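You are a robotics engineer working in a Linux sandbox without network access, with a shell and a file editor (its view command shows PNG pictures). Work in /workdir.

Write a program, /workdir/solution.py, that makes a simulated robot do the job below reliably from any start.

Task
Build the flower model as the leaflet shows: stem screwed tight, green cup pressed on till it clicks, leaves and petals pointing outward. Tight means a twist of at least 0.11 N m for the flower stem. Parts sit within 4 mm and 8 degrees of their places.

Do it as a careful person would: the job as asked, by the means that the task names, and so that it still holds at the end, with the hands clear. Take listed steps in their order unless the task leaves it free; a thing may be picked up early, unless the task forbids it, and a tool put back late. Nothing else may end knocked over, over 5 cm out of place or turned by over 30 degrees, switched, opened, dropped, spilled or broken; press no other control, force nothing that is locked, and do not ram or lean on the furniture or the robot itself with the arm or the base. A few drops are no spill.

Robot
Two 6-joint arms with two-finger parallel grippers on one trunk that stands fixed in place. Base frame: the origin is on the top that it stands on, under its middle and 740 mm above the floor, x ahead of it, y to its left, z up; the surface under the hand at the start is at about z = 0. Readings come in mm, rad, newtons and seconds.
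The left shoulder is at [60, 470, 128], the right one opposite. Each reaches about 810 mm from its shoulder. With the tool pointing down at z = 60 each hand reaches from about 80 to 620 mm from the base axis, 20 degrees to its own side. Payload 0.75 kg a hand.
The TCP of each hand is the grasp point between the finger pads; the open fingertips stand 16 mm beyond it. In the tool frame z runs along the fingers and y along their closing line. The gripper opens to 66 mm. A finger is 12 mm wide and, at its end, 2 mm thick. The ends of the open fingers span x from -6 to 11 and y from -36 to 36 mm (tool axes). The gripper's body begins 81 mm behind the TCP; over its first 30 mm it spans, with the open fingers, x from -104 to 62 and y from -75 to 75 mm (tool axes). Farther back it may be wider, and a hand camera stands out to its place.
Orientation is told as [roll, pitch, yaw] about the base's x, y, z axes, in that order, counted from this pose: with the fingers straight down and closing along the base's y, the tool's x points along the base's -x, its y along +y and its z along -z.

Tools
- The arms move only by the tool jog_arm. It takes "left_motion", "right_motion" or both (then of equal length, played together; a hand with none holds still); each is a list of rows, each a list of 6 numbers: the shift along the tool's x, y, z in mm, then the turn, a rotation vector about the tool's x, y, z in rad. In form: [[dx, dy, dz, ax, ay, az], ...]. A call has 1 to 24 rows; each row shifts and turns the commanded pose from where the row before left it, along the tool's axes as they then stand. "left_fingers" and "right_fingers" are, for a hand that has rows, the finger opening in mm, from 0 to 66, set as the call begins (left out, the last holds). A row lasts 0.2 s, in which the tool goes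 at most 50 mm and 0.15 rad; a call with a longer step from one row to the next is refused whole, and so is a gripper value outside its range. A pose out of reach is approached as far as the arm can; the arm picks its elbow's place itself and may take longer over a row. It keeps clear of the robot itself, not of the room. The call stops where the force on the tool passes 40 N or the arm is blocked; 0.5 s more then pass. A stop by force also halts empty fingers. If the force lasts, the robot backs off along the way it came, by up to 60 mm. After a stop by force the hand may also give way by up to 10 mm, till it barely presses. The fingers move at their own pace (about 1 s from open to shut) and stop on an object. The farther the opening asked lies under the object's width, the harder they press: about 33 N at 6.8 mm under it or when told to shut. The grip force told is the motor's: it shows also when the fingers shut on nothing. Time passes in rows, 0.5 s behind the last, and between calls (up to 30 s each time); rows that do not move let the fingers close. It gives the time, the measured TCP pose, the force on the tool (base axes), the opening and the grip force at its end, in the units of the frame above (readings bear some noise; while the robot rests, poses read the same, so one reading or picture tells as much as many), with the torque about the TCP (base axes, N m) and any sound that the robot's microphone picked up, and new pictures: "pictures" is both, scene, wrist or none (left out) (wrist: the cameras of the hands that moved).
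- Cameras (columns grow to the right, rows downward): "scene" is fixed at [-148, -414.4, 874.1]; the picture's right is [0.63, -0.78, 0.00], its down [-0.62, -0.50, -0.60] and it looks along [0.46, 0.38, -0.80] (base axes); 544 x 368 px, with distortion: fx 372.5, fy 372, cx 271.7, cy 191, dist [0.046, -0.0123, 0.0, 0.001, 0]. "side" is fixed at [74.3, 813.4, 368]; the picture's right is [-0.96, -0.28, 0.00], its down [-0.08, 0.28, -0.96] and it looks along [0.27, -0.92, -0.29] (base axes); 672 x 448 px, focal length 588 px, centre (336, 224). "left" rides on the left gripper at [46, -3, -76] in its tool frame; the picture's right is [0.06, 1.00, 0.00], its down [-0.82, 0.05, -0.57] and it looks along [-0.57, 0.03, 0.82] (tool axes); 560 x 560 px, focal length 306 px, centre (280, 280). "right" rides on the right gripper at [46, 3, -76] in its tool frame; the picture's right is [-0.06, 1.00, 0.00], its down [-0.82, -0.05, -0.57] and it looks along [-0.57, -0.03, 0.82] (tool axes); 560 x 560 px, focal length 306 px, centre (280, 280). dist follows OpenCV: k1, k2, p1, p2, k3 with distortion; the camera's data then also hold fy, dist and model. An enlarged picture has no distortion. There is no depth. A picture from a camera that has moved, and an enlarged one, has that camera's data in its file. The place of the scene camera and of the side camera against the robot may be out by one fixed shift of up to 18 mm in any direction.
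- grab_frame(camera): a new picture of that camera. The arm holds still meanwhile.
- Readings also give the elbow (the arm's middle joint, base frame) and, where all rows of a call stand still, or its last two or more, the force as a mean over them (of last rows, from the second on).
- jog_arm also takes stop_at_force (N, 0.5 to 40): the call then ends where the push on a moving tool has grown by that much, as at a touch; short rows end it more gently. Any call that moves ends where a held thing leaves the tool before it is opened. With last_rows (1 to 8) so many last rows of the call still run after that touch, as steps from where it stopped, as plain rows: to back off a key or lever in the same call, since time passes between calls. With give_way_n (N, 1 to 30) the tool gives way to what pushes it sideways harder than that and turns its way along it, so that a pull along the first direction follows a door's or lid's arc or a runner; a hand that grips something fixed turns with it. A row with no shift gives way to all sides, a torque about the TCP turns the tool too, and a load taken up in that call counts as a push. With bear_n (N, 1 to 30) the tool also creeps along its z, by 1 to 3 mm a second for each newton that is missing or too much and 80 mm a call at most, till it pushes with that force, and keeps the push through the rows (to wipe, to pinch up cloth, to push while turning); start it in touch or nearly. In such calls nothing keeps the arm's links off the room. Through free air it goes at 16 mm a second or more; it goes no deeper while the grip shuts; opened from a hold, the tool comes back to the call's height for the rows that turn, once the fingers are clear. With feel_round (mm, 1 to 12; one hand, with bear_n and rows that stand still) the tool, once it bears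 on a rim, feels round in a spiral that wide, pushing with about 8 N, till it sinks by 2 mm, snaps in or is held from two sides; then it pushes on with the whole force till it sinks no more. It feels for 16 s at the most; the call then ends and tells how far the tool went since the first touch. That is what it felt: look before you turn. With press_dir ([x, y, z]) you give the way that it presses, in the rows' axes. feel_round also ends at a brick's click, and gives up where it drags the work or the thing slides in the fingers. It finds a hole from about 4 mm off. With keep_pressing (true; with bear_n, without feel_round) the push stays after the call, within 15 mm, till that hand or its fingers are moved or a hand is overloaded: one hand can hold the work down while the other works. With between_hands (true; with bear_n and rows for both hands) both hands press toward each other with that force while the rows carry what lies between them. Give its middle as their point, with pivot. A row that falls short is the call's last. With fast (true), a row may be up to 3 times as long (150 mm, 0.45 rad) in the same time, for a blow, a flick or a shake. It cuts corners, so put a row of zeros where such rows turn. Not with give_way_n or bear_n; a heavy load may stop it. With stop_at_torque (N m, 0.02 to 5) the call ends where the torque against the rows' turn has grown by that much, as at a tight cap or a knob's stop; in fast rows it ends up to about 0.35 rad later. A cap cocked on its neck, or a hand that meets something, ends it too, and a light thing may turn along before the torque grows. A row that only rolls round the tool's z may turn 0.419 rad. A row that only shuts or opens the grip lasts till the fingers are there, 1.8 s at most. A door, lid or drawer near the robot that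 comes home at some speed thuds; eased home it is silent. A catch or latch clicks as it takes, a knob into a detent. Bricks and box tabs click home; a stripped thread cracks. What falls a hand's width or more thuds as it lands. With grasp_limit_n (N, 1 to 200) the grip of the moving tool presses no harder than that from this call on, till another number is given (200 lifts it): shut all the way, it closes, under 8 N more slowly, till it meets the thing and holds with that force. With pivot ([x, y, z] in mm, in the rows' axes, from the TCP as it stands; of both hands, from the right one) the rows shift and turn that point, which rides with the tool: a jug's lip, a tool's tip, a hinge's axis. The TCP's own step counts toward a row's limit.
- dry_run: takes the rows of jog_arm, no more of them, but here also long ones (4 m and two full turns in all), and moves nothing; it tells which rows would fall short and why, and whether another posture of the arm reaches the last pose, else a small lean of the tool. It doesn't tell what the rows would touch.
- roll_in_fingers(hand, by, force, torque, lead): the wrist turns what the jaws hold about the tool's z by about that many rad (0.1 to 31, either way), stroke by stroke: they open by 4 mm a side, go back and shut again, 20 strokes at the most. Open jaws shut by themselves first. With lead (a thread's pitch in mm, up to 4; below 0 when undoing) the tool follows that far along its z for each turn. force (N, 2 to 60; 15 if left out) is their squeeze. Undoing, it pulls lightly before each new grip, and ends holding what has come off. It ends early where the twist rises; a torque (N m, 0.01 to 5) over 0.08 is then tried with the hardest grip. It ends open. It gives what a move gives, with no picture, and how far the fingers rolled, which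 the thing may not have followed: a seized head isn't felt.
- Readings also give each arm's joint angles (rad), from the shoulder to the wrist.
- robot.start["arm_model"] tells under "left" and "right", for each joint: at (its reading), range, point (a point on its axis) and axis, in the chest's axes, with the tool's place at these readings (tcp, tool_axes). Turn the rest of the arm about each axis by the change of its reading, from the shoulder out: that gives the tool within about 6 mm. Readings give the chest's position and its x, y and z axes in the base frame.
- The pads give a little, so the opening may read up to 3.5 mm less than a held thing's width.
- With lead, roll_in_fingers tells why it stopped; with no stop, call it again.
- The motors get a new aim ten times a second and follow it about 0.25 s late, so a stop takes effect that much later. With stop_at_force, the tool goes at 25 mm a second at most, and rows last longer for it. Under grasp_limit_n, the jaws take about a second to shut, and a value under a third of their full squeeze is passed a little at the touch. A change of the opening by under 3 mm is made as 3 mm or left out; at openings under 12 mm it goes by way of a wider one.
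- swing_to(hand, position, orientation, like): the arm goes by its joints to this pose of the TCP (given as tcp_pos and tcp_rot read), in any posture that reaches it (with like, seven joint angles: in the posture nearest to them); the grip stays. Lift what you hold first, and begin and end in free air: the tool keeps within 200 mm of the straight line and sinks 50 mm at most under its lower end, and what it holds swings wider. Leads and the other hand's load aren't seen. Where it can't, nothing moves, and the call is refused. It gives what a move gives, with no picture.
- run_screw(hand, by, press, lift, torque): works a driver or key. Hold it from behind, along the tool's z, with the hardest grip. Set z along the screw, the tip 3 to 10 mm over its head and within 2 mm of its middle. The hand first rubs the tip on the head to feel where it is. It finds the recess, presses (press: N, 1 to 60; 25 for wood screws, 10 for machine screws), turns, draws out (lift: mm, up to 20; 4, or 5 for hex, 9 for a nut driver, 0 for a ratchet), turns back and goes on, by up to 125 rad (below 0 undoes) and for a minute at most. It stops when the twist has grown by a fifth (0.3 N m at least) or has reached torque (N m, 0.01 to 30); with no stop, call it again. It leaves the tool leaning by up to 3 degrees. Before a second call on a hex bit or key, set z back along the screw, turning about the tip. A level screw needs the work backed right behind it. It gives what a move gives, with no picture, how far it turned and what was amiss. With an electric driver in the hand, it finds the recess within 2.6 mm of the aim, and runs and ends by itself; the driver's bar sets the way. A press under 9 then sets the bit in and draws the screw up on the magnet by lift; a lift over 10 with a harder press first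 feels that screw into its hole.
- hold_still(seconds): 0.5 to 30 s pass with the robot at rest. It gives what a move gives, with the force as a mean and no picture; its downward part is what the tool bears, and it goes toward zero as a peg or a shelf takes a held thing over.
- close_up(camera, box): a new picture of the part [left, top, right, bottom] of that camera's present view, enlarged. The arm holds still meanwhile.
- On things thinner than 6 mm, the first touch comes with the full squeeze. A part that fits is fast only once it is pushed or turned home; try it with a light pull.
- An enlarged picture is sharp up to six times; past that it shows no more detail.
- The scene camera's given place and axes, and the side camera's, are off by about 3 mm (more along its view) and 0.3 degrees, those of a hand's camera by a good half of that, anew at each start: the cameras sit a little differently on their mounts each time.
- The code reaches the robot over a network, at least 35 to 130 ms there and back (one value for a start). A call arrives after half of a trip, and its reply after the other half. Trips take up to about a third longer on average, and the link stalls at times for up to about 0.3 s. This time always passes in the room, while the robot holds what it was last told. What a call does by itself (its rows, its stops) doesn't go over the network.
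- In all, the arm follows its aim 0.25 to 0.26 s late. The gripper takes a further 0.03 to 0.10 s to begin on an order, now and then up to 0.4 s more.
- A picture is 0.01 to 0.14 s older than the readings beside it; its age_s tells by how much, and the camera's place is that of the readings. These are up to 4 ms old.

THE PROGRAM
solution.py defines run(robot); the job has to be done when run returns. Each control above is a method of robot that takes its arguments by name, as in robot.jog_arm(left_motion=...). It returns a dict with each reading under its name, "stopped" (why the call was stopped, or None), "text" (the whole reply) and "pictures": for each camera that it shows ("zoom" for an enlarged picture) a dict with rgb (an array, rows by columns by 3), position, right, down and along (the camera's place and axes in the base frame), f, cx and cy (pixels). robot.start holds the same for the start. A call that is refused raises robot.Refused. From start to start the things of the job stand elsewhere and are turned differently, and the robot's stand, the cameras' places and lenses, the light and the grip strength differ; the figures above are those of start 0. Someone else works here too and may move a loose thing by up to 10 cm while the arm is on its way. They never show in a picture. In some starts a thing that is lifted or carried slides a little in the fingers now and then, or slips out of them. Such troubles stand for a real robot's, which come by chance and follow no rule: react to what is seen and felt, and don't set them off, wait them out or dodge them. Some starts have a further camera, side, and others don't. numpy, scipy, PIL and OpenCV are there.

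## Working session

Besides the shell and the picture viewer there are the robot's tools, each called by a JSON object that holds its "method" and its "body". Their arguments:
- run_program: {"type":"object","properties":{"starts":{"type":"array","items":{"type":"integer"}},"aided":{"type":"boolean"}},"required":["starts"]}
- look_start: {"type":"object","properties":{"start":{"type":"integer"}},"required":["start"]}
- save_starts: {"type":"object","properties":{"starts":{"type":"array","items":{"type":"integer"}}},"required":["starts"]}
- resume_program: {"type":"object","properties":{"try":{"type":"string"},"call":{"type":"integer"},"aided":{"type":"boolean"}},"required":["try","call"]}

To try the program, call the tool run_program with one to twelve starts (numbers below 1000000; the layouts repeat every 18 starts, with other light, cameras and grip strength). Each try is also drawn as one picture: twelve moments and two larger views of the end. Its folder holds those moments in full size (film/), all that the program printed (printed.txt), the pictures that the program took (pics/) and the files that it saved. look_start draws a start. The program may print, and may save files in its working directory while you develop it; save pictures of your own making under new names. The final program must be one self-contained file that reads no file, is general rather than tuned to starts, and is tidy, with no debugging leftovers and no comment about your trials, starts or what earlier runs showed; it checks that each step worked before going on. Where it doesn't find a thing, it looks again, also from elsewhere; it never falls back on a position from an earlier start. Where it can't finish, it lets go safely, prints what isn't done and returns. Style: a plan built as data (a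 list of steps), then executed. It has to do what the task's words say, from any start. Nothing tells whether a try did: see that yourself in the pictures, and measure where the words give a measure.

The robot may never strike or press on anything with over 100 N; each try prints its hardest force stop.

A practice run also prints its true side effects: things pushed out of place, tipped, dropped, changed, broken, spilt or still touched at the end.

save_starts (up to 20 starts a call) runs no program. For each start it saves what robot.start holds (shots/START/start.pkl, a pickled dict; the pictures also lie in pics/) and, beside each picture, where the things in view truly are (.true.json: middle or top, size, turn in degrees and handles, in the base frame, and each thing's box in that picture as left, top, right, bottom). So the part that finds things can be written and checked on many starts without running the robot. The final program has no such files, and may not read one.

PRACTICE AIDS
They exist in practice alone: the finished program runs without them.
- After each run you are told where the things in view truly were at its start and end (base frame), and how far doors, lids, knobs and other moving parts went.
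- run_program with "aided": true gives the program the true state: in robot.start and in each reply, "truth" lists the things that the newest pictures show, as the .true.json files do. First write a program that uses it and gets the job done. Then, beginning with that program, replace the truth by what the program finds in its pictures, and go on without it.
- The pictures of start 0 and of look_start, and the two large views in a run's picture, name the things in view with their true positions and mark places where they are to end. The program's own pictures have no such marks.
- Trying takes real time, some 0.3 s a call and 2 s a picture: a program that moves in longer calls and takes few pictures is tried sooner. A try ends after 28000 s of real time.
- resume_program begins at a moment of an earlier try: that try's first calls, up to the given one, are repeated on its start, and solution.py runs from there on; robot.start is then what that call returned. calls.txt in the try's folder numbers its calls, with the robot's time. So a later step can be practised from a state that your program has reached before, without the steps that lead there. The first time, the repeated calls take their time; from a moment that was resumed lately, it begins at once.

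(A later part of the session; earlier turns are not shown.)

```bash
cd /workdir && cat src/c_parts.py src/d_vision.py
```

```text
# ----------------------------------------------------------------------------
# The kit. A part's origin is where it sits on its seat; z is up, x is along a blade.
# ----------------------------------------------------------------------------
def slot_mark(T):
    return moved(T, decal(oblong(3.3, 7.3, 0.02), "hole"))


def base_shapes():
    body = lathe([(65, -BASE_THICK), (65.7, -3), (65.1, -0.8), (63.5, 0)], "slate", n=48)
    stud = lathe([(3.9, 0), (3.9, 11), (3.1, 12)], "steel")
    label = moved(shift(47, 0, 0), decal(oblong(6.05, 26.05, 0.1), "label"))
    return Shape(body, stud, label, *map(slot_mark, LEAF_SEATS)), Shape(label)


def tray_shape():
    holders = [(x, y, 17, 12) for x, y in ((-85, 356), (0, 356), (85, 356), (-45, 236), (45, 236), (50, -265.5),
                                           (115, -265.5))] + [(-28, -291, 14, 14), (-93, -250, 11, 100.5)]
    return Shape(decal(oblong(*TRAY_HALF, 0), "felt"),
                 loft([oblong(*(TRAY_HALF + 5), z) for z in (-TRAY_TOP, -0.1)], "blank"),
                 *(moved(shift(x, y, 0), loft([oblong(hx, hy, z) for z in (0, 15)], "wood"))
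                   for x, y, hx, hy in holders))


def cup_shape():
    fifth = ((63.0, 0), (62.55, 18), (75.8, 34.3), (76.5, 36), (75.8, 37.7), (62.55, 54))
    rim = np.array([rot(Z * (72 * k + a) * DEG) @ X * r for k in range(5) for r, a in fifth])
    return Shape(loft([rim - 15 * Z, rim], "green side", ("green side", "green")),
                 lathe([(16, -CUP_FOOT), (16, -23), (60, -15.1)], "blank"),
                 lathe([(14, 0), (14, BOSS)], "blank", ("blank", "lime"), 24),
                 decal(circle(5.3, BOSS + 0.02), "hole"), *map(slot_mark, PETAL_SEATS),
                 *(moved(T, decal(circle(3.3, 0.02, 16), "hole")) for T in STAMEN_SEATS))


def bladed_shapes(stations, block_paint, blade_paint):
    """A block with a tab and a blade. Stations are x, z and half width."""
    block = loft([oblong(4 + r, 7 + r, z, r) for r, z in ((0.5, 0.1), (1.5, 0.7), (2, 2), (2, 17), (1.5, 18.3),
                                                          (0.5, 18.9))], block_paint)
    across = np.linspace(-1, 1, 7)
    tops = [np.c_[np.full(7, x), w * across, z + 0.007 * (w * across) ** 2] for x, z, w in stations]
    blade = loft([np.vstack([top - 2.7 * Z, top[::-1]]) for top in tops], blade_paint)
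    tab = loft([oblong(2.7, 6.8, z) for z in (-14, 0.5)], block_paint)
    bare = Shape(block, blade)
    return Shape(block, blade, tab), bare, bare


def turned_shapes(profile, paints, *firsts):
    """A round part: whole, and from each of these points of its profile on."""
    return [Shape(lathe(profile[k:], paints[k:])) for k in (0, *firsts)]


def finger_shape(gap):
    pieces = []
    for side in (1, -1):
        rings = []
        for z, back, front, inner, outer in ((-62, -29.7, 23.2, 7.9, 39.5), (16, -1.4, 8.45, -0.05, 2.15)):
            low, high = sorted((side * (gap / 2 + inner), side * (gap / 2 + outer)))
            rings.append([[front, high, z], [back, high, z], [back, low, z], [front, low, z]])
        pieces.append(loft(rings, "finger", ("blank", "finger")))
        pieces.append(moved(shift(14, side * (gap / 2 + 42), 0),
                            loft([oblong(14, 30, z) for z in (-66, -47)], "blank")))
    return Shape(*pieces)


def grip(z, yaw=0.0, lean=0.0, x=0.0):
    """The tool's pose in a part's frame, with the middle of the fingertips at (x, 0, z). Angles are degrees."""
    return tool_pose([x, 0, z], yaw * DEG, lean * DEG) @ shift(-TIPS)


def blade_grips(behind, over):
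    """On the block's sides, the camera behind the block or over the blade. The hand leans toward the blade by these."""
    return [Grip(grip(5 + 0.15 * max(out - 10, 0), yaw, out if yaw else -out, -0.1 * max(out - 5, 0)), 14.0,
                 0.6 * bool(yaw) + (out / 30) ** 2) for yaw, outward in ((0, behind), (180, over)) for out in outward]


def round_grips(z, width, leans, cost=0.0, yaws=(0,)):
    return [Grip(grip(z + (z < 5) * 5.5 * math.sin(lean * DEG), yaw, lean), width, cost + (lean / 35) ** 2 + 0.3 * (lean < 0))
            for lean in leans for yaw in yaws]


class Kind:
    """bare: the shape without what a seat hides. patch: the piece that has the telling paint.
    depth: how far it sinks into or onto its seat. period: the turn about z after which it is the same, or 0.
    rests: roll and pitch (degrees) in which it may be found, and how high its lowest point is then.
    grips: those by which it can be seated. other_grips only serve to lay it down anew."""

    def __init__(self, name, count, shapes, paint, depth, period, rests, grips=(), other_grips=()):
        self.name, self.count, self.paint, self.depth, self.period = name, count, paint, depth, period
        self.shape, self.bare, self.patch = shapes
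        self.rests, self.grips, self.all_grips = rests, grips, [*grips, *other_grips]
        self.spins = [turn(Z, a * DEG) for a in range(0, 360, period or 15)]
        self.cloud = self.shape.cloud(5.0 if self.shape.radius < 100 else 12.0)


Grip = namedtuple("Grip", "tool width cost")
TIPS = np.array([3.5, 0, 16])
TRAY_HALF = np.array([149.5, 375])
TRAY_TOP, BASE_THICK, STEM_SHOULDER, CUP_FOOT, BOSS = 8.0, 24.0, 105.0, 36.5, 14.5
STEM_FOOT, SOFT = 0.3, 0.75
LEVEL_LEANS = (70, 85, 100, -70, -85, -100)
CUP_TOP = STEM_FOOT + STEM_SHOULDER + CUP_FOOT
LEAF_SEATS = [turn(Z, a * DEG) @ shift(40, 0, 0) for a in (70, -70)]
PETAL_SEATS = [turn(Z, 72 * k * DEG) @ shift(51, 0, 0) for k in range(5)]
STAMEN_SEATS = [turn(Z, (72 * k + 36) * DEG) @ shift(34, 0, 0) for k in range(5)]

TRAY = Kind("tray", 1, [tray_shape()] * 3, "felt", 0, 360, ())
BOARD = Kind("leaflet", 1, [Shape(moved(turn(Y, -60 * DEG) @ shift(153, 0, 0), decal(oblong(153, 212, 0), "paper")))] * 3,
             "paper", 0, 360, ())
BASE = Kind("base", 1, [base_shapes()[k] for k in (0, 0, 1)], "label", 0, 360, [(0, 0, 0)])
CUP = Kind("cup", 1, [cup_shape()] * 3, "green", 12, 72, [(0, 0, 0), (0, 22, 0)],
           round_grips(1.5, 28, (0, 10, 20, 30), yaws=range(0, 72, 12)))
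STEM = Kind("stem", 1, turned_shapes([(13, 0), (13, 21), (9.5, 41.5), (9, STEM_SHOULDER), (5, STEM_SHOULDER + 0.01),
                                      (5, 116), (4, 117)], ["green"] * 6, 0, 0), "green", 12, 0,
            [(0, 0, 0), (0, 92, 0)], round_grips(65, 18.5, (0, 15, 30, 45, 55)), round_grips(50, 18.5, LEVEL_LEANS))
LEAF = Kind("leaf", 2, bladed_shapes(
    [(5.5, 13.3, 8.1), (12.5, 18.1, 10.2), (19.6, 22.6, 13.9), (27.6, 27.4, 18.2), (36.4, 32.3, 21.3),
     (45.1, 36.9, 22.0), (54.0, 41.1, 20.9), (62.9, 44.8, 18.5), (71.6, 48.2, 14.9), (80.5, 51.1, 10.0),
     (87.6, 53.1, 5.0), (93.7, 54.7, 0.5)], "green", "green"), "green", 14, 360,
    [(0, 3, 1), (0, 35, 0), (45, 30, 0), (-45, 30, 0), (180, -24, 0), (84, -15, 0), (-84, -15, 0)],
    blade_grips((20, 25), (4, 9, 14, 20, 25)), blade_grips(range(-75, 26, 15), range(-75, 26, 15)))
PETAL = Kind("petal", 5, bladed_shapes(
    [(5.5, 12.9, 7.9), (13.5, 16.5, 10.5), (21.7, 20.0, 15.0), (29.7, 23.1, 20.2), (37.7, 25.9, 24.9),
     (45.8, 28.6, 28.7), (53.8, 31.0, 30.8), (62.0, 33.1, 30.8), (68.3, 34.5, 28.9), (74.0, 35.7, 25.6),
     (78.8, 36.6, 20.9), (82.8, 37.3, 14.6), (85.3, 37.6, 7.7), (86.1, 37.7, 2.1)], "magenta", "pink"), "pink", 14, 360,
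    [(0, 3, 1), (0, 26, 0), (40, 22, 0), (-40, 22, 0), (180, -18, 0), (84, -20, 0), (-84, -20, 0)],
    blade_grips(range(-40, 21, 10), range(-40, 21, 10)), blade_grips(range(-70, 21, 15), range(-70, 21, 15)))
PISTIL = Kind("pistil", 1, turned_shapes(
    [(4, -14), (5, -13), (5, 0), (8, 0.01), (12.2, 5.3), (13, 15), (9, 24), (4, 30), (4, 48.7), (8, 52.7), (8, 61.8),
     (5.4, 64)], ["lime"] * 11, 3, 0), "lime", 14, 0, [(0, 0, 0), (0, 96, 0)],
    round_grips(7, 26, (0, 15, 30, 40, 50, 58, -15, -30, -40, -50)), round_grips(12, 26, LEVEL_LEANS))
STAMEN = Kind("stamen", 5, turned_shapes(
    [(2, -14), (3, -13), (3, 0), (5.2, 0.01), (5.2, 2.9), (2.8, 2.91), (2.8, 36), (6.4, 38.5), (6.8, 45), (6.45, 52.2),
     (3, 56)], ["cream"] * 6 + ["yellow"] * 4, 3, 6), "yellow", 14, 0, [(0, 0, 1), (0, 89, 0)],
    round_grips(40, 13.6, (0, 10, 20, 30, 40, 50, -15, -30, -45)), round_grips(45, 13.6, LEVEL_LEANS))
STALK = Shape(*(moved(T, (shape.points, shape.faces, shape.paint))
                for T, shape in ((np.eye(4), BASE.shape), (shift(0, 0, STEM_FOOT), STEM.shape))))


# ----------------------------------------------------------------------------
# Vision: a shape's pose is found by drawing its outline onto the edges in a picture.
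# ----------------------------------------------------------------------------
def hue_chroma(rgb):
    r, g, b = rgb[..., 0], rgb[..., 1], rgb[..., 2]
    level = (r + g + b) / 3 + 8
    u, v = (r - g) / level, ((r + g) / 2 - b) / level
    return np.arctan2(v, u) / DEG, np.hypot(u, v)


PAINT_TABLE = np.array([p or (0, 999, -1, 9, np.nan) for p in PAINTS.values()], float)


def likeness(hue, chroma, paint):
    """0..1: how well colours agree with a paint (an index, or an array of them)."""
    centre, width, least, most = (PAINT_TABLE[paint, k] for k in range(4))
    return (ramp(width - np.abs(wrap(hue - centre, 360)), -7, 7)
            * ramp(chroma - least, -0.05, 0.05) * ramp(most - chroma, -0.08, 0.08))


class Picture:
    """A picture without distortion. Its eye is the camera's pose in the frame that fits work in."""

    def __init__(self, data, eye, gains=(1, 1, 1), screens=()):
        self.rgb = np.asarray(data["rgb"], np.float32) * np.asarray(gains, np.float32)
        self.f, self.centre = data["f"], np.array([data["cx"], data["cy"]])
        self.size = np.array(self.rgb.shape[1::-1])
        self.eye, self.screens = eye, list(screens)
        self.blurred, self.colours = {}, None

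    def project(self, points):
        """Pixels of points that are given in the camera's frame."""
        return self.centre + self.f * points[..., :2] / np.maximum(points[..., 2:], 1.0)

    def pixels(self, points):
        return self.project(put(inv(self.eye), points))

    def rays(self, uv):
        uv = (np.asarray(uv, float) - self.centre) / self.f
        return np.concatenate([uv, np.ones_like(uv[..., :1])], -1) @ self.eye[:3, :3].T

    def on_level(self, uv, z):
        ray = self.rays(uv)
        return self.eye[:3, 3] + ray * (z - self.eye[2, 3]) / np.minimum(ray[..., 2:], -1e-3)

    def inside(self, uv, margin=0):
        return np.all((uv > margin) & (uv < self.size - margin), axis=-1)

    def sample(self, uv, blur=0.8):
        if blur not in self.blurred:
            self.blurred[blur] = cv2.GaussianBlur(self.rgb, (0, 0), blur)
        uv = (uv - 0.5).astype(np.float32)
        return cv2.remap(self.blurred[blur], uv[..., 0], uv[..., 1], cv2.INTER_LINEAR,
                         borderMode=cv2.BORDER_REPLICATE)

    def mask(self, paint):
        if self.colours is None:
            self.colours = hue_chroma(cv2.GaussianBlur(self.rgb, (0, 0), 1.0))
        return likeness(*self.colours, PAINT[paint]) > 0.5

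    def triangles(self, shape, T):
        """Pixels, depths and paints of the faces that the camera sees from the front."""
        T = inv(self.eye) @ T
        points = put(T, shape.points)
        keep = shape.facing(T) & (points[shape.faces, 2].min(1) > 4)
        faces = shape.faces[keep]
        return self.project(points)[faces], points[faces, 2], shape.paint[keep]

    def cover(self, placed):
        """The pixels that these (shape, pose) pairs cover."""
        return filled([corners for item in placed for corners in self.triangles(*item)[0]], self.rgb.shape[:2])


def filled(triangles, size):
    canvas = np.zeros(size, np.uint8)
    for corners in np.clip((np.array(triangles) - 0.5) * 16, -1e6, 1e6).astype(np.int32):
        cv2.fillConvexPoly(canvas, corners, 1, shift=4)
    return canvas > 0


def grown(mask, by):
    side = 2 * max(int(round(by)), 1) + 1
    return cv2.dilate(mask.astype(np.uint8), cv2.getStructuringElement(cv2.MORPH_ELLIPSE, (side, side))) > 0


def surface_at(uv, triangles):
    """Depth and paint of the nearest face at each pixel."""
    corners, depths, paints = triangles
    low, high = corners.min(1), corners.max(1)
    near = np.nonzero(np.all((high > uv.min(0)) & (low < uv.max(0)), axis=1))[0]
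    low, high = low[near], high[near]
    i, j = np.nonzero((uv[:, :1] >= low[:, 0]) & (uv[:, :1] <= high[:, 0])
                      & (uv[:, 1:] >= low[:, 1]) & (uv[:, 1:] <= high[:, 1]))
    j = near[j]
    d = corners[j] - uv[i, None]
    share = np.roll(d[..., 0], -1, 1) * np.roll(d[..., 1], -2, 1) - np.roll(d[..., 1], -1, 1) * np.roll(d[..., 0], -2, 1)
    hit = np.all(share <= 0, axis=1) & (share.sum(1) < -1e-9)
    i, j, share = i[hit], j[hit], share[hit]
    z = share.sum(1) / (share / depths[j]).sum(1)
    order = np.argsort(-z)
    depth, paint = np.full(len(uv), np.inf), np.zeros(len(uv), int)
    depth[i[order]], paint[i[order]] = z[order], paints[j[order]]
    return depth, paint


def joined(triangle_sets):
    return [np.concatenate(column) for column in zip(*triangle_sets)]


Outline = namedtuple("Outline", "ends share points uv normals inner outer")


def outline(picture, shape, T, screen, count):
    """About count points on the shape's visible outline, with the paints on both sides."""
    local = inv(picture.eye) @ T
    points = put(local, shape.points)
    edges = shape.outline_edges(local)
    edges = edges[points[edges, 2].min(1) > 10]
    ends = picture.project(points)[edges]
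    keep = np.all((ends.max(1) > 0) & (ends.min(1) < picture.size), axis=1)
    edges, ends = edges[keep], ends[keep]
    length = np.linalg.norm(ends[:, 1] - ends[:, 0], axis=1) + 1e-9
    if length.sum() < 20:
        return None
    total = np.cumsum(length)
    spacing = max(total[-1] / (2 * count), 2.0)
    at = np.arange(spacing / 2, total[-1], spacing)
    k = np.searchsorted(total, at)
    edges, share = edges[k], (1 - (total[k] - at) / length[k])[:, None]
    along = (ends[k, 1] - ends[k, 0]) / length[k, None]
    normals = np.c_[-along[:, 1], along[:, 0]]
    spots = points[edges[:, 0]] * (1 - share) + points[edges[:, 1]] * share
    uv = picture.project(spots)
    own = picture.triangles(shape, T)
    depth, paint = surface_at(np.vstack([uv - normals, uv + normals]), own)
    inner, outer = np.split(paint, 2)
    keep = (picture.inside(uv, 4) & (depth[len(uv):] > spots[:, 2] * (1 - 3 / picture.f) - 1.5)
            & (inner != outer) & (inner != PAINT["air"]) & (inner != PAINT["blank"]))
    if screen:
        margin = 0.012 * picture.f
        probes = np.vstack([uv, uv + margin * normals, uv - margin * normals])
        keep &= surface_at(probes, screen)[0].reshape(3, -1).min(0) > spots[:, 2] - 1.0
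    if keep.sum() < 6:
        return None
    spots = shape.points[edges[:, 0]] * (1 - share) + shape.points[edges[:, 1]] * share
    return Outline(*(column[keep] for column in (edges, share, spots, uv, normals, inner, outer)))


def find_edges(picture, line, reach):
    """For each outline point: how far along its normal the matching edge lies, and how well it matches."""
    stride = 1 if reach <= 12 else 2 if reach <= 26 else 4
    half = int(reach / stride) + 4
    offsets = np.arange(-half, half + 1) * float(stride)
    uv = line.uv[:, None] + offsets[:, None] * line.normals[:, None]
    side = line.normals[:, None, ::-1] * [1.2 * stride, -1.2 * stride]
    rgb = sum(picture.sample(uv + k * side, 0.7 * stride) for k in (-1, 0, 1)) / 3
    inner, outer = (rgb[:, :-6] + rgb[:, 1:-5]) / 2, (rgb[:, 5:-1] + rgb[:, 6:]) / 2
    slope = np.linalg.norm(rgb[:, 4:-2] - rgb[:, 2:-4], axis=2)
    light_in, light_out = inner.mean(2) + 10, outer.mean(2) + 10
    contrast = 2 * np.linalg.norm(inner - outer, axis=2) / (light_in + light_out)
    p_in, p_out = line.inner[:, None], line.outer[:, None]
    c_in, c_out = hue_chroma(inner), hue_chroma(outer)
    brighter = np.log(light_in / light_out)
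    order = np.nan_to_num(np.sign(PAINT_TABLE[p_in, 4] - PAINT_TABLE[p_out, 4]))
    grey = PAINT_TABLE[p_in, 1] > 180
    alike = np.abs(PAINT_TABLE[p_in, 0] - PAINT_TABLE[p_out, 0]) < 45
    unknown = np.isnan(PAINT_TABLE[p_out, 4])
    beyond = np.where(unknown, 1 - 0.7 * likeness(*c_out, p_in), likeness(*c_out, p_out))
    order = np.where(unknown, np.where(grey, np.sign(PAINT_TABLE[p_in, 4] - 4), 0),
                     np.where(grey | alike | (p_out == PAINT["hole"]), order, 0))
    match = (likeness(*c_in, p_in) * beyond * contrast / (contrast + 0.25) * ramp(contrast, 0.05, 0.12)
             * np.where(order == 0, 1, ramp(order * brighter, -0.02, 0.1)))
    before, here, after = slope[:, :-2], slope[:, 1:-1], slope[:, 2:]
    offsets, match = offsets[4:-4], match[:, 1:-1] * (here >= before) * (here > after)
    match *= picture.inside(uv[:, 4:-4], 2)
    best = np.argmax(match * (1 - 0.6 * (offsets / (reach + stride)) ** 2) ** 2, axis=1)
    row = np.arange(len(best))
    before, here, after = before[row, best], here[row, best], after[row, best]
    fine = 0.5 * (before - after) / np.minimum(before - 2 * here + after, -1e-6)
    return offsets[best] + stride * np.clip(fine, -1, 1), match[row, best]


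def edge_rows(picture, T, points, normals):
    """Pixels of shape points, and how they move along the normals with a small step of the pose."""
    local = inv(picture.eye) @ T
    spots = put(local, points)
    depth = spots[:, 2:]
    pull = picture.f / depth * np.c_[normals, -np.sum(normals * spots[:, :2], 1) / depth[:, 0]] @ local[:3, :3]
    return picture.project(spots), np.c_[pull, np.cross(points, pull)]


# score: the share of the visible outline that lies on a matching edge; seen: its number of points
Fit = namedtuple("Fit", "pose score seen information")


def belief(T, shifts, turns, frame=None, about=(0, 0, 0)):
    """Information matrix for steps of T: spreads along and about a frame's axes at a point of the shape."""
    R = (T if frame is None else frame)[:3, :3].T @ T[:3, :3]
    lever = np.cross(np.eye(3), np.asarray(about, float)).T
    A = np.block([[R, R @ lever], [np.zeros((3, 3)), R]])
    A /= np.r_[np.broadcast_to(shifts, 3), np.broadcast_to(turns, 3)][:, None]
    return A.T @ A


def fit(pictures, shape, T, reach=6.0, prior=None, others=(), count=160, finest=0.0, expected=None):
    """Refine pose T, which may be out by reach mm. prior says how firmly the expected pose is believed."""
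    expected = T if expected is None else expected
    prior = belief(T, 40, 0.6, about=shape.middle) if prior is None else prior
    screens = [joined([p.triangles(*o) for o in around]) if around else None
               for p in pictures for around in [p.screens + list(others)]]
    result, last_rounds = Fit(T, 0.0, 0, prior), 2
    while last_rounds:
        found, least = [], True
        for picture, screen in zip(pictures, screens):
            line = outline(picture, shape, T, screen, count)
            if line is None:
                continue
            scale = picture.f / np.median(put(inv(picture.eye) @ T, line.points)[:, 2])
            floor = max(3.0, 0.7 * scale, finest * scale)
            least &= reach * scale <= floor
            span = min(max(reach * scale, floor), 70)
            offset, match = find_edges(picture, line, span)
            found.append((picture, line, line.uv + offset[:, None] * line.normals, match, span, floor))
        if not found:
            return Fit(T, 0.0, 0, prior)
        for tight in (0.6, 0.4, 0.3):
            H, g, good, seen = prior.copy(), prior @ gap_between(T, expected), 0.0, 0
            for picture, line, target, match, span, floor in found:
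                uv, J = edge_rows(picture, T, line.points, line.normals)
                miss = np.sum((target - uv) * line.normals, axis=1)
                weight = ramp(match, 0.05, 0.45) / (1 + (miss / (tight * span)) ** 2) ** 2
                weight *= min(1.0, 40 / len(miss)) / (0.2 * span) ** 2
                H, g = H + J.T @ (J * weight[:, None]), g + J.T @ (weight * miss)
                good += np.sum(ramp(match, 0.05, 0.2) * ramp(np.abs(miss), 0.8 * floor, 0.4 * floor))
                seen += len(miss)
            T = T @ step_of(np.linalg.solve(H, g))
        result = Fit(T, good / seen, seen, H)
        reach *= 0.62
        last_rounds -= least
    return result
```

```bash
cd /workdir && cat src/e_arm.py src/f_find.py
```

```text
# ----------------------------------------------------------------------------
# Arms. Joints: waist, shoulder, elbow, forearm roll, wrist pitch, wrist roll.
# ----------------------------------------------------------------------------
LOWEST = np.array([-2.9, -1.5, 0.38, -2.6, 0.25, -2.9])
HIGHEST = np.array([2.9, 1.38, 2.8, 2.6, 2.15, 2.9])
STIFFNESS = np.array([300, 300, 300, 30, 30, 10]) * 1000.0


def about_y(angle):
    c, s = math.cos(angle), math.sin(angle)
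    return np.array([[c, 0, s], [0, 1, 0], [-s, 0, c]])


def about_z(angle):
    c, s = math.cos(angle), math.sin(angle)
    return np.array([[c, -s, 0], [s, c, 0], [0, 0, 1]])


def loads(q):
    """Rough gravity moments on shoulder, elbow and wrist."""
    return np.array([math.sin(q[1]) + 0.83 * math.sin(q[1] + q[2]), math.sin(q[1] + q[2]),
                     math.sin(q[1] + q[2] + q[4])])


def lags(q):
    """How far each joint's command has to lead it when it moves down, and when it moves up."""
    shoulder, _, wrist = loads(q)
    return (np.array([-0.18, -1.38 * shoulder, -0.78, -0.21, -0.32 - 0.25 * wrist, -0.22]) * DEG,
            np.array([0.18, 0.35 - 0.52 * shoulder, 0.11, 0.21, 0.16 - 0.25 * wrist, 0.22]) * DEG)


class Arm:
    """Poses are those of the true tool. errors holds what has been learnt about the readings."""

    def __init__(self, robot, side):
        self.robot, self.side = robot, side
        model = robot.start["arm_model"][side]
        points = np.array(model["point"])
        self.shoulder = points[1] + robot.start["chest position"]
        self.links = norm(points[3] - points[1]), norm(points[5] - points[3]), norm(model["tcp"] - points[5])
        self.errors = np.zeros(9)
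        self.read(robot.start)
        self.aim = self.q + np.mean(lags(self.q), axis=0)
        eye = robot.start["pictures"][side]
        self.mount = inv(self.frames(self.q)[2]) @ eye_of(eye)
        self.gains, self.push, self.clicked = np.ones(3), 0.0, False

    def read(self, reply):
        R = Rotation.from_euler("xyz", reply[self.side + "_tcp_rot"]).as_matrix() @ DOWN
        self.q = self.joints(pose(R, reply[self.side + "_tcp_pos"]))
        self.gap, self.reply = reply[self.side + "_finger_gap"], reply

    def frames(self, q):
        """Elbow, wrist and tool for these joint angles."""
        waist = about_z(q[0])
        forearm = waist @ about_y(q[1] + q[2])
        elbow = self.shoulder + self.links[0] * (waist @ about_y(q[1]))[:, 2]
        wrist = elbow + self.links[1] * forearm[:, 2]
        R = forearm @ about_z(q[3]) @ about_y(q[4]) @ about_z(q[5])
        return elbow, wrist, pose(R, wrist + self.links[2] * R[:, 2])

    def joints(self, T):
        upper, fore, hand = self.links
        wrist = T[:3, 3] - hand * T[:3, 2] - self.shoulder
        out, span = math.hypot(*wrist[:2]), norm(wrist)
        bend = math.acos(max(-1, min(1, (span ** 2 - upper ** 2 - fore ** 2) / (2 * upper * fore))))
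        lift = math.atan2(out, wrist[2]) - math.atan2(fore * math.sin(bend), upper + fore * math.cos(bend))
        R = (about_z(heading(wrist)) @ about_y(lift + bend)).T @ T[:3, :3]
        return np.array([heading(wrist), lift, bend, math.atan2(R[1, 2], R[0, 2]),
                         math.acos(max(-1, min(1, R[2, 2]))), math.atan2(R[2, 1], -R[2, 0])])

    def deviation(self, q, errors):
        off = errors[:6].copy()
        off[[1, 2, 4]] += errors[6:] * loads(q)
        return off

    def tool(self, q, errors=None):
        return self.frames(q + self.deviation(q, self.errors if errors is None else errors))[2]

    @property
    def pose(self):
        return self.tool(self.q)

    @property
    def eye(self):
        return self.pose @ self.mount

    def solve(self, T):
        """The readings at which the tool truly is at T."""
        q = self.joints(T)
        return q - self.deviation(q - self.deviation(q, self.errors), self.errors)

    def room(self, q):
        """How far (rad) these joint angles keep from their limits."""
        return min(np.min(q - LOWEST), np.min(HIGHEST - q))

    def call(self, control, **arguments):
        reply = getattr(self.robot, control)(**arguments)
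        self.read(reply)
        self.clicked |= any(sound in str(reply.get("heard")) for sound in ("snap", "click"))
        return reply

    def rows(self, aims, pace):
        """Pairs of a joint command and the row that leads to it. pace is the share of the full speed."""
        rows = []
        for last, aim in zip([self.aim] + aims, aims):
            pieces, excess = 1, 2
            while excess > 1:
                steps = np.linspace(last, aim, pieces + 1)
                tools = [self.frames(q)[2] for q in steps]
                gaps = [gap_between(A, B) for A, B in zip(tools, tools[1:])]
                excess = max(np.abs(aim - last).max() / pieces / 0.2,
                             *(max(norm(gap[:3]) / 48 / pace, norm(gap[3:]) / 0.145 / pace ** 0.5) for gap in gaps))
                pieces = math.ceil(pieces * excess)
            rows += zip(steps[1:], (gap.tolist() for gap in gaps))
        return rows

    def jog(self, rows, fingers=None, **options):
        if fingers is not None:
            options[self.side + "_fingers"] = float(np.clip(fingers, 0, 66))
        return self.call("jog_arm", **{self.side + "_motion": rows}, **options)

    def bend(self, force, at):
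        """How far the joints' commands have to lead for a point of the tool to push with this force."""
        spot = lambda q: put(self.frames(q)[2], at)
        return np.array([spot(self.q + d) - spot(self.q) for d in np.eye(6) * 1e-4]) @ force / 1e-4 / STIFFNESS

    def follow(self, path, fingers=None, free=True, push=0.0, pace=1.0):
        """Go through these readings, leading each joint by its lag. Tells whether nothing stopped the arm."""
        anchor, aim, way, aims = self.q, self.aim - self.push, np.zeros(6), []
        for k, q in enumerate(path):
            moving = np.abs(q - anchor) > 0.05 * DEG
            way, anchor = np.where(moving, np.sign(q - anchor), way), np.where(moving, q, anchor)
            down, up = lags(q)
            aim = np.where(way == 0, aim, anchor + np.where(way > 0, up, down))
            aims.append(aim + self.push + (push - self.push) * min(1, (k + 1) / min(len(path), 3)))
        rows, self.push = self.rows(aims, pace), push
        for k in range(0, len(rows), 24):
            reply = self.jog([row for _, row in rows[k:k + 24]], fingers)
            self.aim, fingers = rows[k:k + 24][-1][0], None
            if reply["stopped"]:
                self.aim, self.push = self.q, 0.0
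                return False
        if free and not np.any(push):
            down, up = lags(self.q)
            likely = np.where(way == 0, np.clip(self.aim, self.q + down, self.q + up),
                              self.q + np.where(way > 0, up, down))
            self.aim = self.aim + 0.7 * (likely - self.aim)
        return True

    def line(self, A, B, step=20.0):
        gap = gap_between(A, B)
        count = int(max(norm(gap[:3]), 330 * norm(gap[3:])) / step) + 1
        return [self.solve(blend(A, B, k / count)) for k in range(1, count + 1)]

    def move(self, T, step=20.0, **options):
        return self.follow(self.line(self.pose, T, step), **options)

    def settle(self, T, within=1.0, tries=3):
        for _ in range(tries):
            gap = gap_between(self.pose, T)
            if norm(gap[:3]) < within and norm(gap[3:]) < within * 0.8 * DEG:
                break
            self.move(T)

    def bear(self, T, point, forces):
        """Push down with a point of the tool, and yield after each force. The point is kept over its place in T."""
        aside = np.zeros(3)
        for k, force in enumerate(forces):
            drift = put(self.pose, point) - put(T, point)
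            aside -= 0.4 * drift * [1, 1, 0] * (k > 0)
            if not self.move(shift(0, 0, drift[2] - 1) @ T, 2, free=False, push=self.bend(aside - Z * force, point)):
                return
            tr("   bear", force, aside.round(1), (put(self.pose, point) - put(T, point)).round(1), self.reply[self.side + "_ft_force"], self.reply.get("heard"))
            yield force

    def fingers(self, gap, **options):
        return self.jog([[0] * 6], gap, **options)

    def picture(self, data):
        screens = [(finger_shape(self.gap), self.pose)]
        return Picture(data, self.eye, self.gains, screens)

    def look(self, points=None, margin=12.0):
        """A picture by the hand's camera; enlarged round these points, if any are given."""
        if points is None:
            return self.picture(self.robot.grab_frame(camera=self.side)["pictures"][self.side])
        lens = self.robot.start["pictures"][self.side]
        size = lens["rgb"].shape[0]
        local = put(inv(self.eye), np.reshape(points, (-1, 3)))
        depth = np.maximum(local[:, 2:], 20)
        uv = np.clip([lens["cx"], lens["cy"]] + lens["f"] * local[:, :2] / depth, 0, size)
        side = int(np.clip(np.ptp(uv, axis=0).max() + 2 * margin * lens["f"] / np.median(depth), size / 6, size))
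        left, top = np.clip((uv.min(0) + uv.max(0) - side) / 2, 0, size - side).astype(int).tolist()
        reply = self.robot.close_up(camera=self.side, box=[left, top, left + side, top + side])
        return self.picture(reply["pictures"]["zoom"])

    def learn_camera(self, data):
        """The grey fingers show the camera's colour cast, and where it sits against them."""
        picture, T = self.picture(data), self.pose
        pixels = picture.rgb[~grown(~picture.cover(picture.screens), 12)]
        low, high = np.percentile(pixels.mean(1), [25, 70])
        grey = pixels[(pixels.mean(1) >= low) & (pixels.mean(1) <= high)].mean(0)
        self.gains = self.gains * np.clip(grey.mean() / grey * [0.985, 0.99, 1.025], 0.8, 1.25)
        picture = Picture(data, self.eye, self.gains)
        found = fit([picture], finger_shape(self.gap), T, 5, belief(T, 1.8, 0.15 * DEG, about=self.mount[:3, 3]))
        if found.score > 0.3:
            self.mount = inv(found.pose) @ self.eye


def eye_of(data):
    U, _, V = np.linalg.svd(np.array([data["right"], data["down"], data["along"]]).T)
    return pose(U @ V, data["position"])


class Bearings:
    """A Kalman filter over both arms' reading errors and the poses of the base and the cup."""

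    def __init__(self, arms):
        self.arms, self.marks = arms, []
        self.spread = np.diag(np.r_[np.tile([1.2] * 6 + [0.5] * 3, 2) * DEG, np.ones(12)] ** 2)

    def block(self, kind):
        return slice(18, 24) if kind is BASE else slice(24, 30)

    def loosen(self, thing, shifts, turns):
        """The thing may have moved by about this much (mm, degrees). The cup rocks about its foot."""
        k, foot = self.block(thing.kind), -Z * (CUP_FOOT - 6) * (thing.kind is CUP)
        self.spread[k, k] += np.linalg.inv(belief(np.eye(4), shifts, np.array(turns) * DEG, about=foot))

    def mark(self, thing, shifts, turns):
        k = self.block(thing.kind)
        self.marks.append(thing)
        self.spread[k], self.spread[:, k] = 0, 0
        self.loosen(thing, shifts, turns)

    def unmark(self, thing):
        self.marks = [mark for mark in self.marks if mark is not thing]

    def sight(self, arm, thing, found):
        seen = inv(arm.eye) @ found.pose
        H, first = np.zeros((6, 30)), 9 * self.arms.index(arm)
        H[:, self.block(thing.kind)] = np.eye(6)
        for k, nudge in enumerate(np.eye(9) * 1e-4):
            H[:, first + k] = -gap_between(found.pose, arm.tool(arm.q, arm.errors + nudge) @ arm.mount @ seen) / 1e-4
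        noise = (np.linalg.inv(found.information)
                 + np.linalg.inv(belief(found.pose, 0.35, 0.12 * DEG, about=(inv(seen))[:3, 3])))
        miss = gap_between(thing.pose, found.pose)
        weight = np.linalg.inv(H @ self.spread @ H.T + noise)
        gain = self.spread @ H.T @ weight
        change = gain @ miss
        self.spread = self.spread - gain @ H @ self.spread
        self.spread = (self.spread + self.spread.T) / 2
        for k, each in enumerate(self.arms):
            each.errors = each.errors + change[9 * k:9 * k + 9]
        for mark in self.marks:
            mark.pose = mark.pose @ step_of(change[self.block(mark.kind)])
        return miss @ weight @ miss


# ----------------------------------------------------------------------------
# Finding things: blobs of a paint are matched with silhouettes, and the best matches are fitted.
# ----------------------------------------------------------------------------
def resting_poses(kind, floor):
    """Poses over the origin, each with a flag that tells whether the thing stands upright in it."""
    for roll, pitch, height in kind.rests:
        upright = roll == 0 and pitch < 10
        period = kind.period if upright else 360
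        for yaw in np.arange(0, period or 1, 15 if period != 72 else 9):
            T = turn(Z, yaw * DEG) @ turn(Y, pitch * DEG) @ turn(X, roll * DEG)
            yield shift(0, 0, floor + height - put(T, kind.shape.points)[:, 2].min()) @ T, upright


def matches(picture, evidence, centre, area, kind, floor):
    """Poses in which the kind's patch would explain the blob at centre, with a score for each."""
    depth = put(inv(picture.eye), picture.on_level(centre, floor + 25))[2]
    zoom = min(30 / kind.patch.radius, 1.5) * depth / picture.f
    side, border = 80, 25
    corner = centre - (side / 2 + border) / zoom
    crop = cv2.warpAffine(evidence, np.c_[np.eye(2) * zoom, (0.5 - corner) * zoom - 0.5], (side + 2 * border,) * 2,
                          borderValue=0.5)
    found = []
    for T, upright in resting_poses(kind, floor):
        middle = put(T, kind.patch.middle)
        start = picture.on_level(centre, middle[2])
        inside = filled((picture.triangles(kind.patch, shift(start - middle) @ T)[0] - centre) * zoom + side / 2,
                        (side, side))
        if not 0.3 < area * zoom ** 2 / (inside.sum() + 1) < 15:
            continue
        ring = grown(inside, 4) & ~grown(inside, 1)
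        template = (inside / max(inside.sum(), 1) - 0.6 * ring / max(ring.sum(), 1)).astype(np.float32)
        _, score, _, place = cv2.minMaxLoc(cv2.matchTemplate(crop, template, cv2.TM_CCORR))
        spot = picture.on_level(centre + (np.array(place) - border) / zoom, middle[2])
        found.append((score + 0.03 * upright, kind, shift(spot - middle) @ T, upright))
    return found


def identify(picture, candidates, others, sure):
    """The best fit among these matches, as a kind and a fit."""
    best, tried = None, []
    candidates = sorted(candidates, key=lambda match: -match[0])
    for score, kind, T, upright in candidates:
        if score < max(0.42, candidates[0][0] - 0.22) or len(tried) == 14 or best and best[1].score > 0.85:
            break
        if any(kind is other and norm(gap_between(T, U)[3:]) < 20 * DEG for other, U in tried):
            continue
        tried.append((kind, T))
        tilt = math.hypot(0.03 if upright else 0.25, 0 if sure else 0.05)
        prior = belief(T, (12, 12, 5 if sure else 15), (tilt, tilt, 0.3), np.eye(4), kind.patch.middle)
        found = fit([picture], kind.bare if upright and kind is not PISTIL else kind.shape, T, 7, prior, others, 100)
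        if found.seen >= 25 and (best is None or found.score > best[1].score):
            best = kind, found
    return best if best and best[1].score > 0.5 else None


def discover(picture, kinds, known, floor, sure=True):
    """Things of these kinds in the picture, apart from the known (shape, pose) pairs.
    floor gives the height of what lies under a point. sure: the camera's place is well known."""
    known, found = list(known), []
    for paint in dict.fromkeys(kind.paint for kind in kinds):
        painted, given_up = picture.mask(paint), np.zeros(picture.rgb.shape[:2], bool)
        painted = ~grown(~grown(painted, picture.f / 300), picture.f / 300)
        fresh = True
        while fresh:
            fresh = False
            hidden = grown(picture.cover(picture.screens + known), picture.f / 100)
            evidence = np.where(hidden, 0.5, painted).astype(np.float32)
            count, labels, stats, centres = cv2.connectedComponentsWithStats((painted & ~hidden & ~given_up).astype(np.uint8))
            for k in 1 + np.argsort(-stats[1:, cv2.CC_STAT_AREA]):
                area, centre = stats[k, cv2.CC_STAT_AREA], centres[k] + 0.5
                place = picture.on_level(centre, 30)
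                far = put(inv(picture.eye), place)[2]
                if not (-120 < place[0] < 680 and abs(place[1]) < 680 and norm(place - picture.eye[:3, 3]) < 640
                        and area * (far / picture.f) ** 2 > 60):
                    continue
                best = identify(picture, [match for kind in kinds if kind.paint == paint
                                          for match in matches(picture, evidence, centre, area, kind, floor(place))],
                                known, sure)
                if best:
                    found.append(best)
                    known.append((best[0].shape, best[1].pose))
                    fresh = len(found) < 20
                    break
                given_up |= labels == k
    return found
```

```bash
cd /workdir && cat src/g_room.py src/h_choose.py
```

```text
# ----------------------------------------------------------------------------
# The table: what stands where, and how much room it leaves the hands.
# ----------------------------------------------------------------------------
class Setback(Exception):
    """A step did not go as planned."""


class Thing:
    """Its pose is counted from its host's (a hand or another thing), if it has one.
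    fast: screwed or clicked home. tries: the tool's poses in which taking or seating it has failed."""

    def __init__(self, kind, T):
        self.kind, self.local = kind, T
        self.host, self.seat, self.fast, self.tries = None, None, False, []

    @property
    def pose(self):
        return self.host.pose @ self.local if self.host else self.local

    @pose.setter
    def pose(self, T):
        self.local = inv(self.host.pose) @ T if self.host else T

    @property
    def middle(self):
        return put(self.pose, self.kind.shape.middle)

    @property
    def upright(self):
        return self.pose[2, 2] > math.cos(9 * DEG)

    def attach(self, host):
        T, self.host = self.pose, host
        self.pose = T


@lru_cache(None)
def hand_hull(gap):
    """Corners, planes and the index of each convex piece's first plane."""
    pieces = list(finger_shape(gap).points.reshape(4, 10, 3)[::2, :8])
    for back, front, half, far, near in ((-30, 26, min(gap / 2 + 42, 75), -82, -60), (-24, 24, 75, -112, -81),
                                         (20, 64, 22, -125, -74), (-109, 30, 42, -160, -100),
                                         (-42, 42, 42, -230, -111)):
        pieces.append(np.array([[x, y, z] for x in (back, front) for y in (-half, half) for z in (far, near)]))
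    planes = [np.unique(ConvexHull(piece).equations.round(4), axis=0) for piece in pieces]
    return np.vstack(pieces), np.vstack(planes), np.cumsum([0] + [len(p) for p in planes[:-1]])


# A view is counted from the left shoulder and mirrored for the right: bearing, distance, height, camera's way, lean.
HOME = (5, 300, 330, -90, -5)


def view_pose(arm, view):
    bearing, distance, height, way, lean = view
    side = np.sign(arm.shoulder[1])
    place = arm.shoulder * [1, 1, 0] + rot(Z * side * bearing * DEG) @ X * distance + Z * height
    return tool_pose(place, side * (bearing + way) * DEG, lean * DEG)


def fixtures(arms):
    """Points on the camera's pole and on the arms' feet."""
    posts = [lathe([(50, 0), (50, 50), (30, 90), (40, 400)], "blank")]
    posts += [moved(shift(*arm.shoulder[:2], 0), lathe([(125, 0), (125, 32), (80, 45), (80, 175)], "blank"))
              for arm in arms]
    return Shape(*posts).cloud(15.0)


class Table:
    def __init__(self, arms):
        self.arms, self.things, self.fixtures = arms, [], fixtures(arms)

    def all(self, *kinds):
        return [thing for thing in self.things if thing.kind in kinds]

    def one(self, kind):
        return next(iter(self.all(kind)), None)

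    def loose(self, *kinds):
        return [thing for thing in self.all(*kinds) if thing.seat is None and thing.host not in self.arms]

    def seated(self, *kinds):
        return [thing for thing in self.all(*kinds) if thing.seat is not None]

    def held(self, arm):
        return next((thing for thing in self.things if thing.host is arm), None)

    def shapes(self, *without):
        return [(thing.kind.shape, thing.pose) for thing in self.things
                if thing not in without and thing.kind not in (TRAY, BOARD)]

    def floor(self, points):
        """The height of the tray or the table under these points."""
        tray = self.one(TRAY)
        if tray is None:
            return TRAY_TOP / 2
        return TRAY_TOP * np.all(np.abs(put(inv(tray.pose), points)[..., :2]) < TRAY_HALF + 8, axis=-1)


class Room:
    """The room that one arm has among all things but some, while the other is at home.
    Where those seem to lie under the floor, the floor is taken to be that much lower."""

    def __init__(self, table, arm, *without):
        self.table, self.arm = table, arm
        other = table.arms[1 - table.arms.index(arm)]
        self.points = np.vstack([put(thing.pose, thing.kind.cloud) for thing in table.things
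                                 if thing not in without and thing.host is not arm]
                                + [table.fixtures, put(view_pose(other, HOME), hand_hull(66)[0])])
        self.tree = cKDTree(self.points)
        feet = [min(put(thing.pose, thing.kind.shape.points), key=lambda point: point[2]) for thing in without]
        self.sunk = max([0.0] + [table.floor(foot) - foot[2] for foot in feet])

    def hand(self, T, gap):
        corners, planes, firsts = hand_hull(round(gap))
        corners = put(T, corners)
        least = np.min(corners[:, 2] - self.table.floor(corners)) + self.sunk
        near = self.points[self.tree.query_ball_point(put(T, [-15, 0, -105]), 175)]
        if len(near):
            heights = planes[:, :3] @ put(inv(T), near).T + planes[:, 3:]
            least = min(least, np.maximum.reduceat(heights, firsts).min())
        return least

    def part(self, kind, T):
        points = put(T, kind.cloud[::2])
        return min(self.tree.query(points, distance_upper_bound=40)[0].min() - 1.5,
                   np.min(points[:, 2] - self.table.floor(points)))

    def whole(self, q, gap):
        """The clearance of the forearm, the hand and what it holds."""
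        elbow, wrist, _ = self.arm.frames(q)
        forearm = self.tree.query(np.linspace((elbow + wrist) / 2, wrist, 6), distance_upper_bound=90)[0].min() - 40
        T, held = self.arm.tool(q), self.table.held(self.arm)
        return min(forearm, self.hand(T, gap), self.part(held.kind, T @ held.local) if held else 99)

    def way_out(self, q, gap):
        """Small steps from these readings into the open, upward where that will do, and the clearance there."""
        arm, T, best = self.arm, self.arm.tool(q), ([q], self.whole(q, gap))
        queue, met = [(0.0, (0, 0, 0), *best)], set()
        while queue and best[1] < OPEN and len(met) < 250:
            _, cell, path, clear = heapq.heappop(queue)
            best = (path, clear) if clear > min(best[1] + 1, OPEN) else best
            for way in WAYS_OUT if clear < OPEN else ():
                goal = tuple(np.add(cell, way))
                q = arm.solve(shift(goal) @ T)
                if goal in met or arm.room(q) < min(0.02, arm.room(path[-1])):
                    continue
                met.add(goal)
                there = self.whole(q, gap)
                if there > min(clear, 8) - 0.3:
                    heapq.heappush(queue, (0.3 * len(path) - there - 0.2 * goal[2], goal, path + [q], there))
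                if there > clear + 6.5:
                    break
        return best

    def route(self, goal, gap):
        """A clear path of readings to the goal: straight if that will do, else over the top."""
        arm = self.arm
        if self.along([arm.q, goal], gap, 0) > max(min(OPEN, self.whole(arm.q, gap), self.whole(goal, gap)) - 1.5, 2):
            return [goal]
        (leave, first), (enter, last) = self.way_out(arm.q, gap), self.way_out(goal, gap)
        A, B, best = arm.tool(leave[-1]), arm.tool(enter[-1]), (3.0, None)
        for height, pull, ahead in DETOURS:
            ends = []
            for T in (A, B):
                inward = (arm.shoulder - T[:3, 3]) * [1, 1, 0]
                ends.append(shift(unit(inward) * np.clip(norm(inward) - 330, 0, pull)
                                  + Z * max(0, height - T[2, 3]) + X * max(0, ahead - T[0, 3])) @ T)
            rise, fall = (np.clip(arm.line(*pair, 40), LOWEST + 0.03, HIGHEST - 0.03)
                          for pair in ((A, ends[0]), (B, ends[1])))
            across = [*rise, *fall[::-1]] if height else []
            least = self.along([leave[-1], *across, enter[-1]], gap, best[0])
            best = max(best, (least, leave[1:] + across + enter[::-1]), key=lambda option: option[0])
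            if best[0] > max(min(OPEN, first, last) - 3, 3):
                break
        if best[1] is None:
            raise Setback("there is no clear way for the arm")
        return best[1]

    def along(self, path, gap, floor):
        """The least clearance along a path; the search ends once it is under floor."""
        least = math.inf
        for last, q in zip(path, path[1:]):
            for between in np.linspace(last, q, int(np.abs((q - last) * SWEEPS).sum() / 20) + 2)[1:]:
                least = min(least, self.whole(between, gap))
                if least < floor:
                    return least
        return least

    def stance(self, options, slack=0.1, least=1.5):
        """The cheapest of (cost, tool pose, way out, finger gap, ...) options, with its full cost.
        The joints keep slack rad from their limits, and the hand keeps least mm from all things."""
        rated, best = [], (math.inf, None)
        for option in options:
            cost, T, out = option[:3]
            cost += strain(self.arm, T, slack)
            if cost < math.inf:
                rated.append((cost + strain(self.arm, shift(out) @ T, slack - 0.06), option))
        for cost, option in sorted(rated, key=lambda pair: pair[0]):
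            if cost >= best[0]:
                break
            _, T, out, gap = option[:4]
            for share in (0, 0.5, 1):
                clear = self.hand(shift(out * share) @ T, gap) if cost < best[0] else -99
                cost += math.inf if clear < least else (max(0, 9 + 6 * share - clear) / 7) ** 2
            if cost < best[0]:
                best = cost, option
        return best


def strain(arm, T, least):
    """What it costs to bring the joints so near their limits."""
    q = arm.solve(T)
    slack = arm.room(q)
    return math.inf if slack < least else (max(0, 0.35 - slack) / 0.25) ** 2 + 0.05 * q[3] ** 2 + 0.01 * q[5] ** 2


OPEN = 24.0
SWEEPS = np.array([500, 400, 300, 150, 200, 100])
WAYS_OUT = [(x, y, z) for z in (8, 0) for x in (0, 6, -6) for y in (0, 6, -6) if x or y or z]
# The height to rise to, how far to draw in toward the shoulder, and how far to keep ahead of the camera's pole.
DETOURS = ([(height, 0, -999) for height in (0, 110, 160, 210, 260, 310)]
           + [(height, pull, ahead) for ahead in (-999, 200, 280) for pull in (90, 180) for height in (260, 340)])


# ----------------------------------------------------------------------------
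# Choosing: which arm takes which part by which grip.
# ----------------------------------------------------------------------------
Handling = namedtuple("Handling", "cost arm thing grip tool opening")
APPROACH = 45.0


def takings(kind, T, grip):
    """Ways to bring open fingers to this grip on a part that lies at T."""
    for spin in kind.spins:
        tool = T @ spin @ grip.tool
        if tool[2, 2] < -0.3:
            for spare, cost in ((18, 0), (11, 0.8)):
                yield cost + tool[2, 1] ** 2, tool, -APPROACH * tool[:3, 2], grip.width + spare, spin


def seatings(kind, seat, grip):
    """Ways to seat a part that is held by this grip."""
    return [(0, seat @ spin @ grip.tool, Z * (kind.depth + 12), grip.width + 8, spin) for spin in kind.spins]


def choose(table, things, grips, onward):
    """The best handling of one of these things, or None. onward(room, grip) is the cost of what follows."""
    best = Handling(math.inf, *[None] * 5)
    for arm in table.arms:
        near = [(thing, Room(table, arm, thing)) for thing in things if norm(thing.middle - arm.shoulder) < 800]
        room = Room(table, arm, *things[:len(things) == 1])
        for grip in sorted(grips, key=lambda each: each.cost):
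            for thing, around in near:
                if grip.cost < best.cost:
                    cost, option = around.stance(takings(thing.kind, thing.pose, grip))
                    cost += grip.cost + sum(1 + 3 * (norm(gap_between(T, option[1])[3:]) < 8 * DEG)
                                            for T in thing.tries if option)
                    if cost < best.cost:
                        cost += onward(room, grip)
                    if cost < best.cost:
                        best = Handling(cost, arm, thing, grip, option[1], option[3])
    return best if best.arm else None


def free_places(room, kind):
    """Poses in which a part could lie flat and clear of everything, in mixed order."""
    lying = turn(Y, kind.rests[0 if kind is CUP else 1][1] * DEG)
    lying = shift(-put(lying, kind.shape.middle) * [1, 1, 0] - Z * put(lying, kind.cloud)[:, 2].min()) @ lying
    for x, y, yaw in np.random.default_rng(0).uniform((60, -420, 0), (500, 420, 2 * math.pi), (8000, 3)):
        T = shift(x, y, 0) @ turn(Z, yaw) @ lying
        points = put(T, kind.cloud[::5])
        floor = room.table.floor(np.vstack([points + [8, 8, 0], points - [8, 8, 0]]))
        if not np.ptp(floor) and room.tree.query(points, distance_upper_bound=20)[0].min() > 18:
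            yield shift(0, 0, np.max(floor)) @ T


def lay_bys(table, thing, seat):
    """Places that the thing can be taken to its seat from: (cost, pose), cheapest first."""
    kind, places = thing.kind, []
    rooms = [Room(table, arm, thing) for arm in table.arms]
    endings = sorted(((grip.cost + room.stance(seatings(kind, seat, grip), 0.12)[0], room, grip)
                      for room in rooms for grip in kind.grips), key=lambda ending: ending[0])
    for T in free_places(rooms[0], kind):
        best = math.inf
        for cost, room, grip in endings:
            if cost < best and norm(T[:3, 3] - room.arm.shoulder) < 700:
                best = min(best, cost + room.stance(takings(kind, T, grip), 0.2)[0])
        if best < math.inf:
            places.append((best, T))
        if len(places) == (300 if kind.period else 40):
            break
    return sorted(places, key=lambda place: place[0])


def layings(kind, places, grip, tries=()):
    """Ways to lay a part that is held by this grip at one of these places."""
    return [(cost + more + 3 * sum(norm(tool[:3, 3] - U[:3, 3]) < 80 for U in tries), tool, *rest)
            for cost, T in places for more, tool, *rest in takings(kind, T, grip) if more < 0.1]


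def seats(kind):
    """The kind's seats, in the frame of the base or, for what goes on it, of the cup."""
    return {STEM: [shift(0, 0, STEM_FOOT)], LEAF: LEAF_SEATS,
            CUP: [shift(0, 0, CUP_TOP) @ turn(Z, 36 * DEG)], PETAL: PETAL_SEATS,
            PISTIL: [shift(0, 0, BOSS)], STAMEN: STAMEN_SEATS}[kind]


def host_of(kind):
    return BASE if kind in (STEM, LEAF, CUP) else CUP
```

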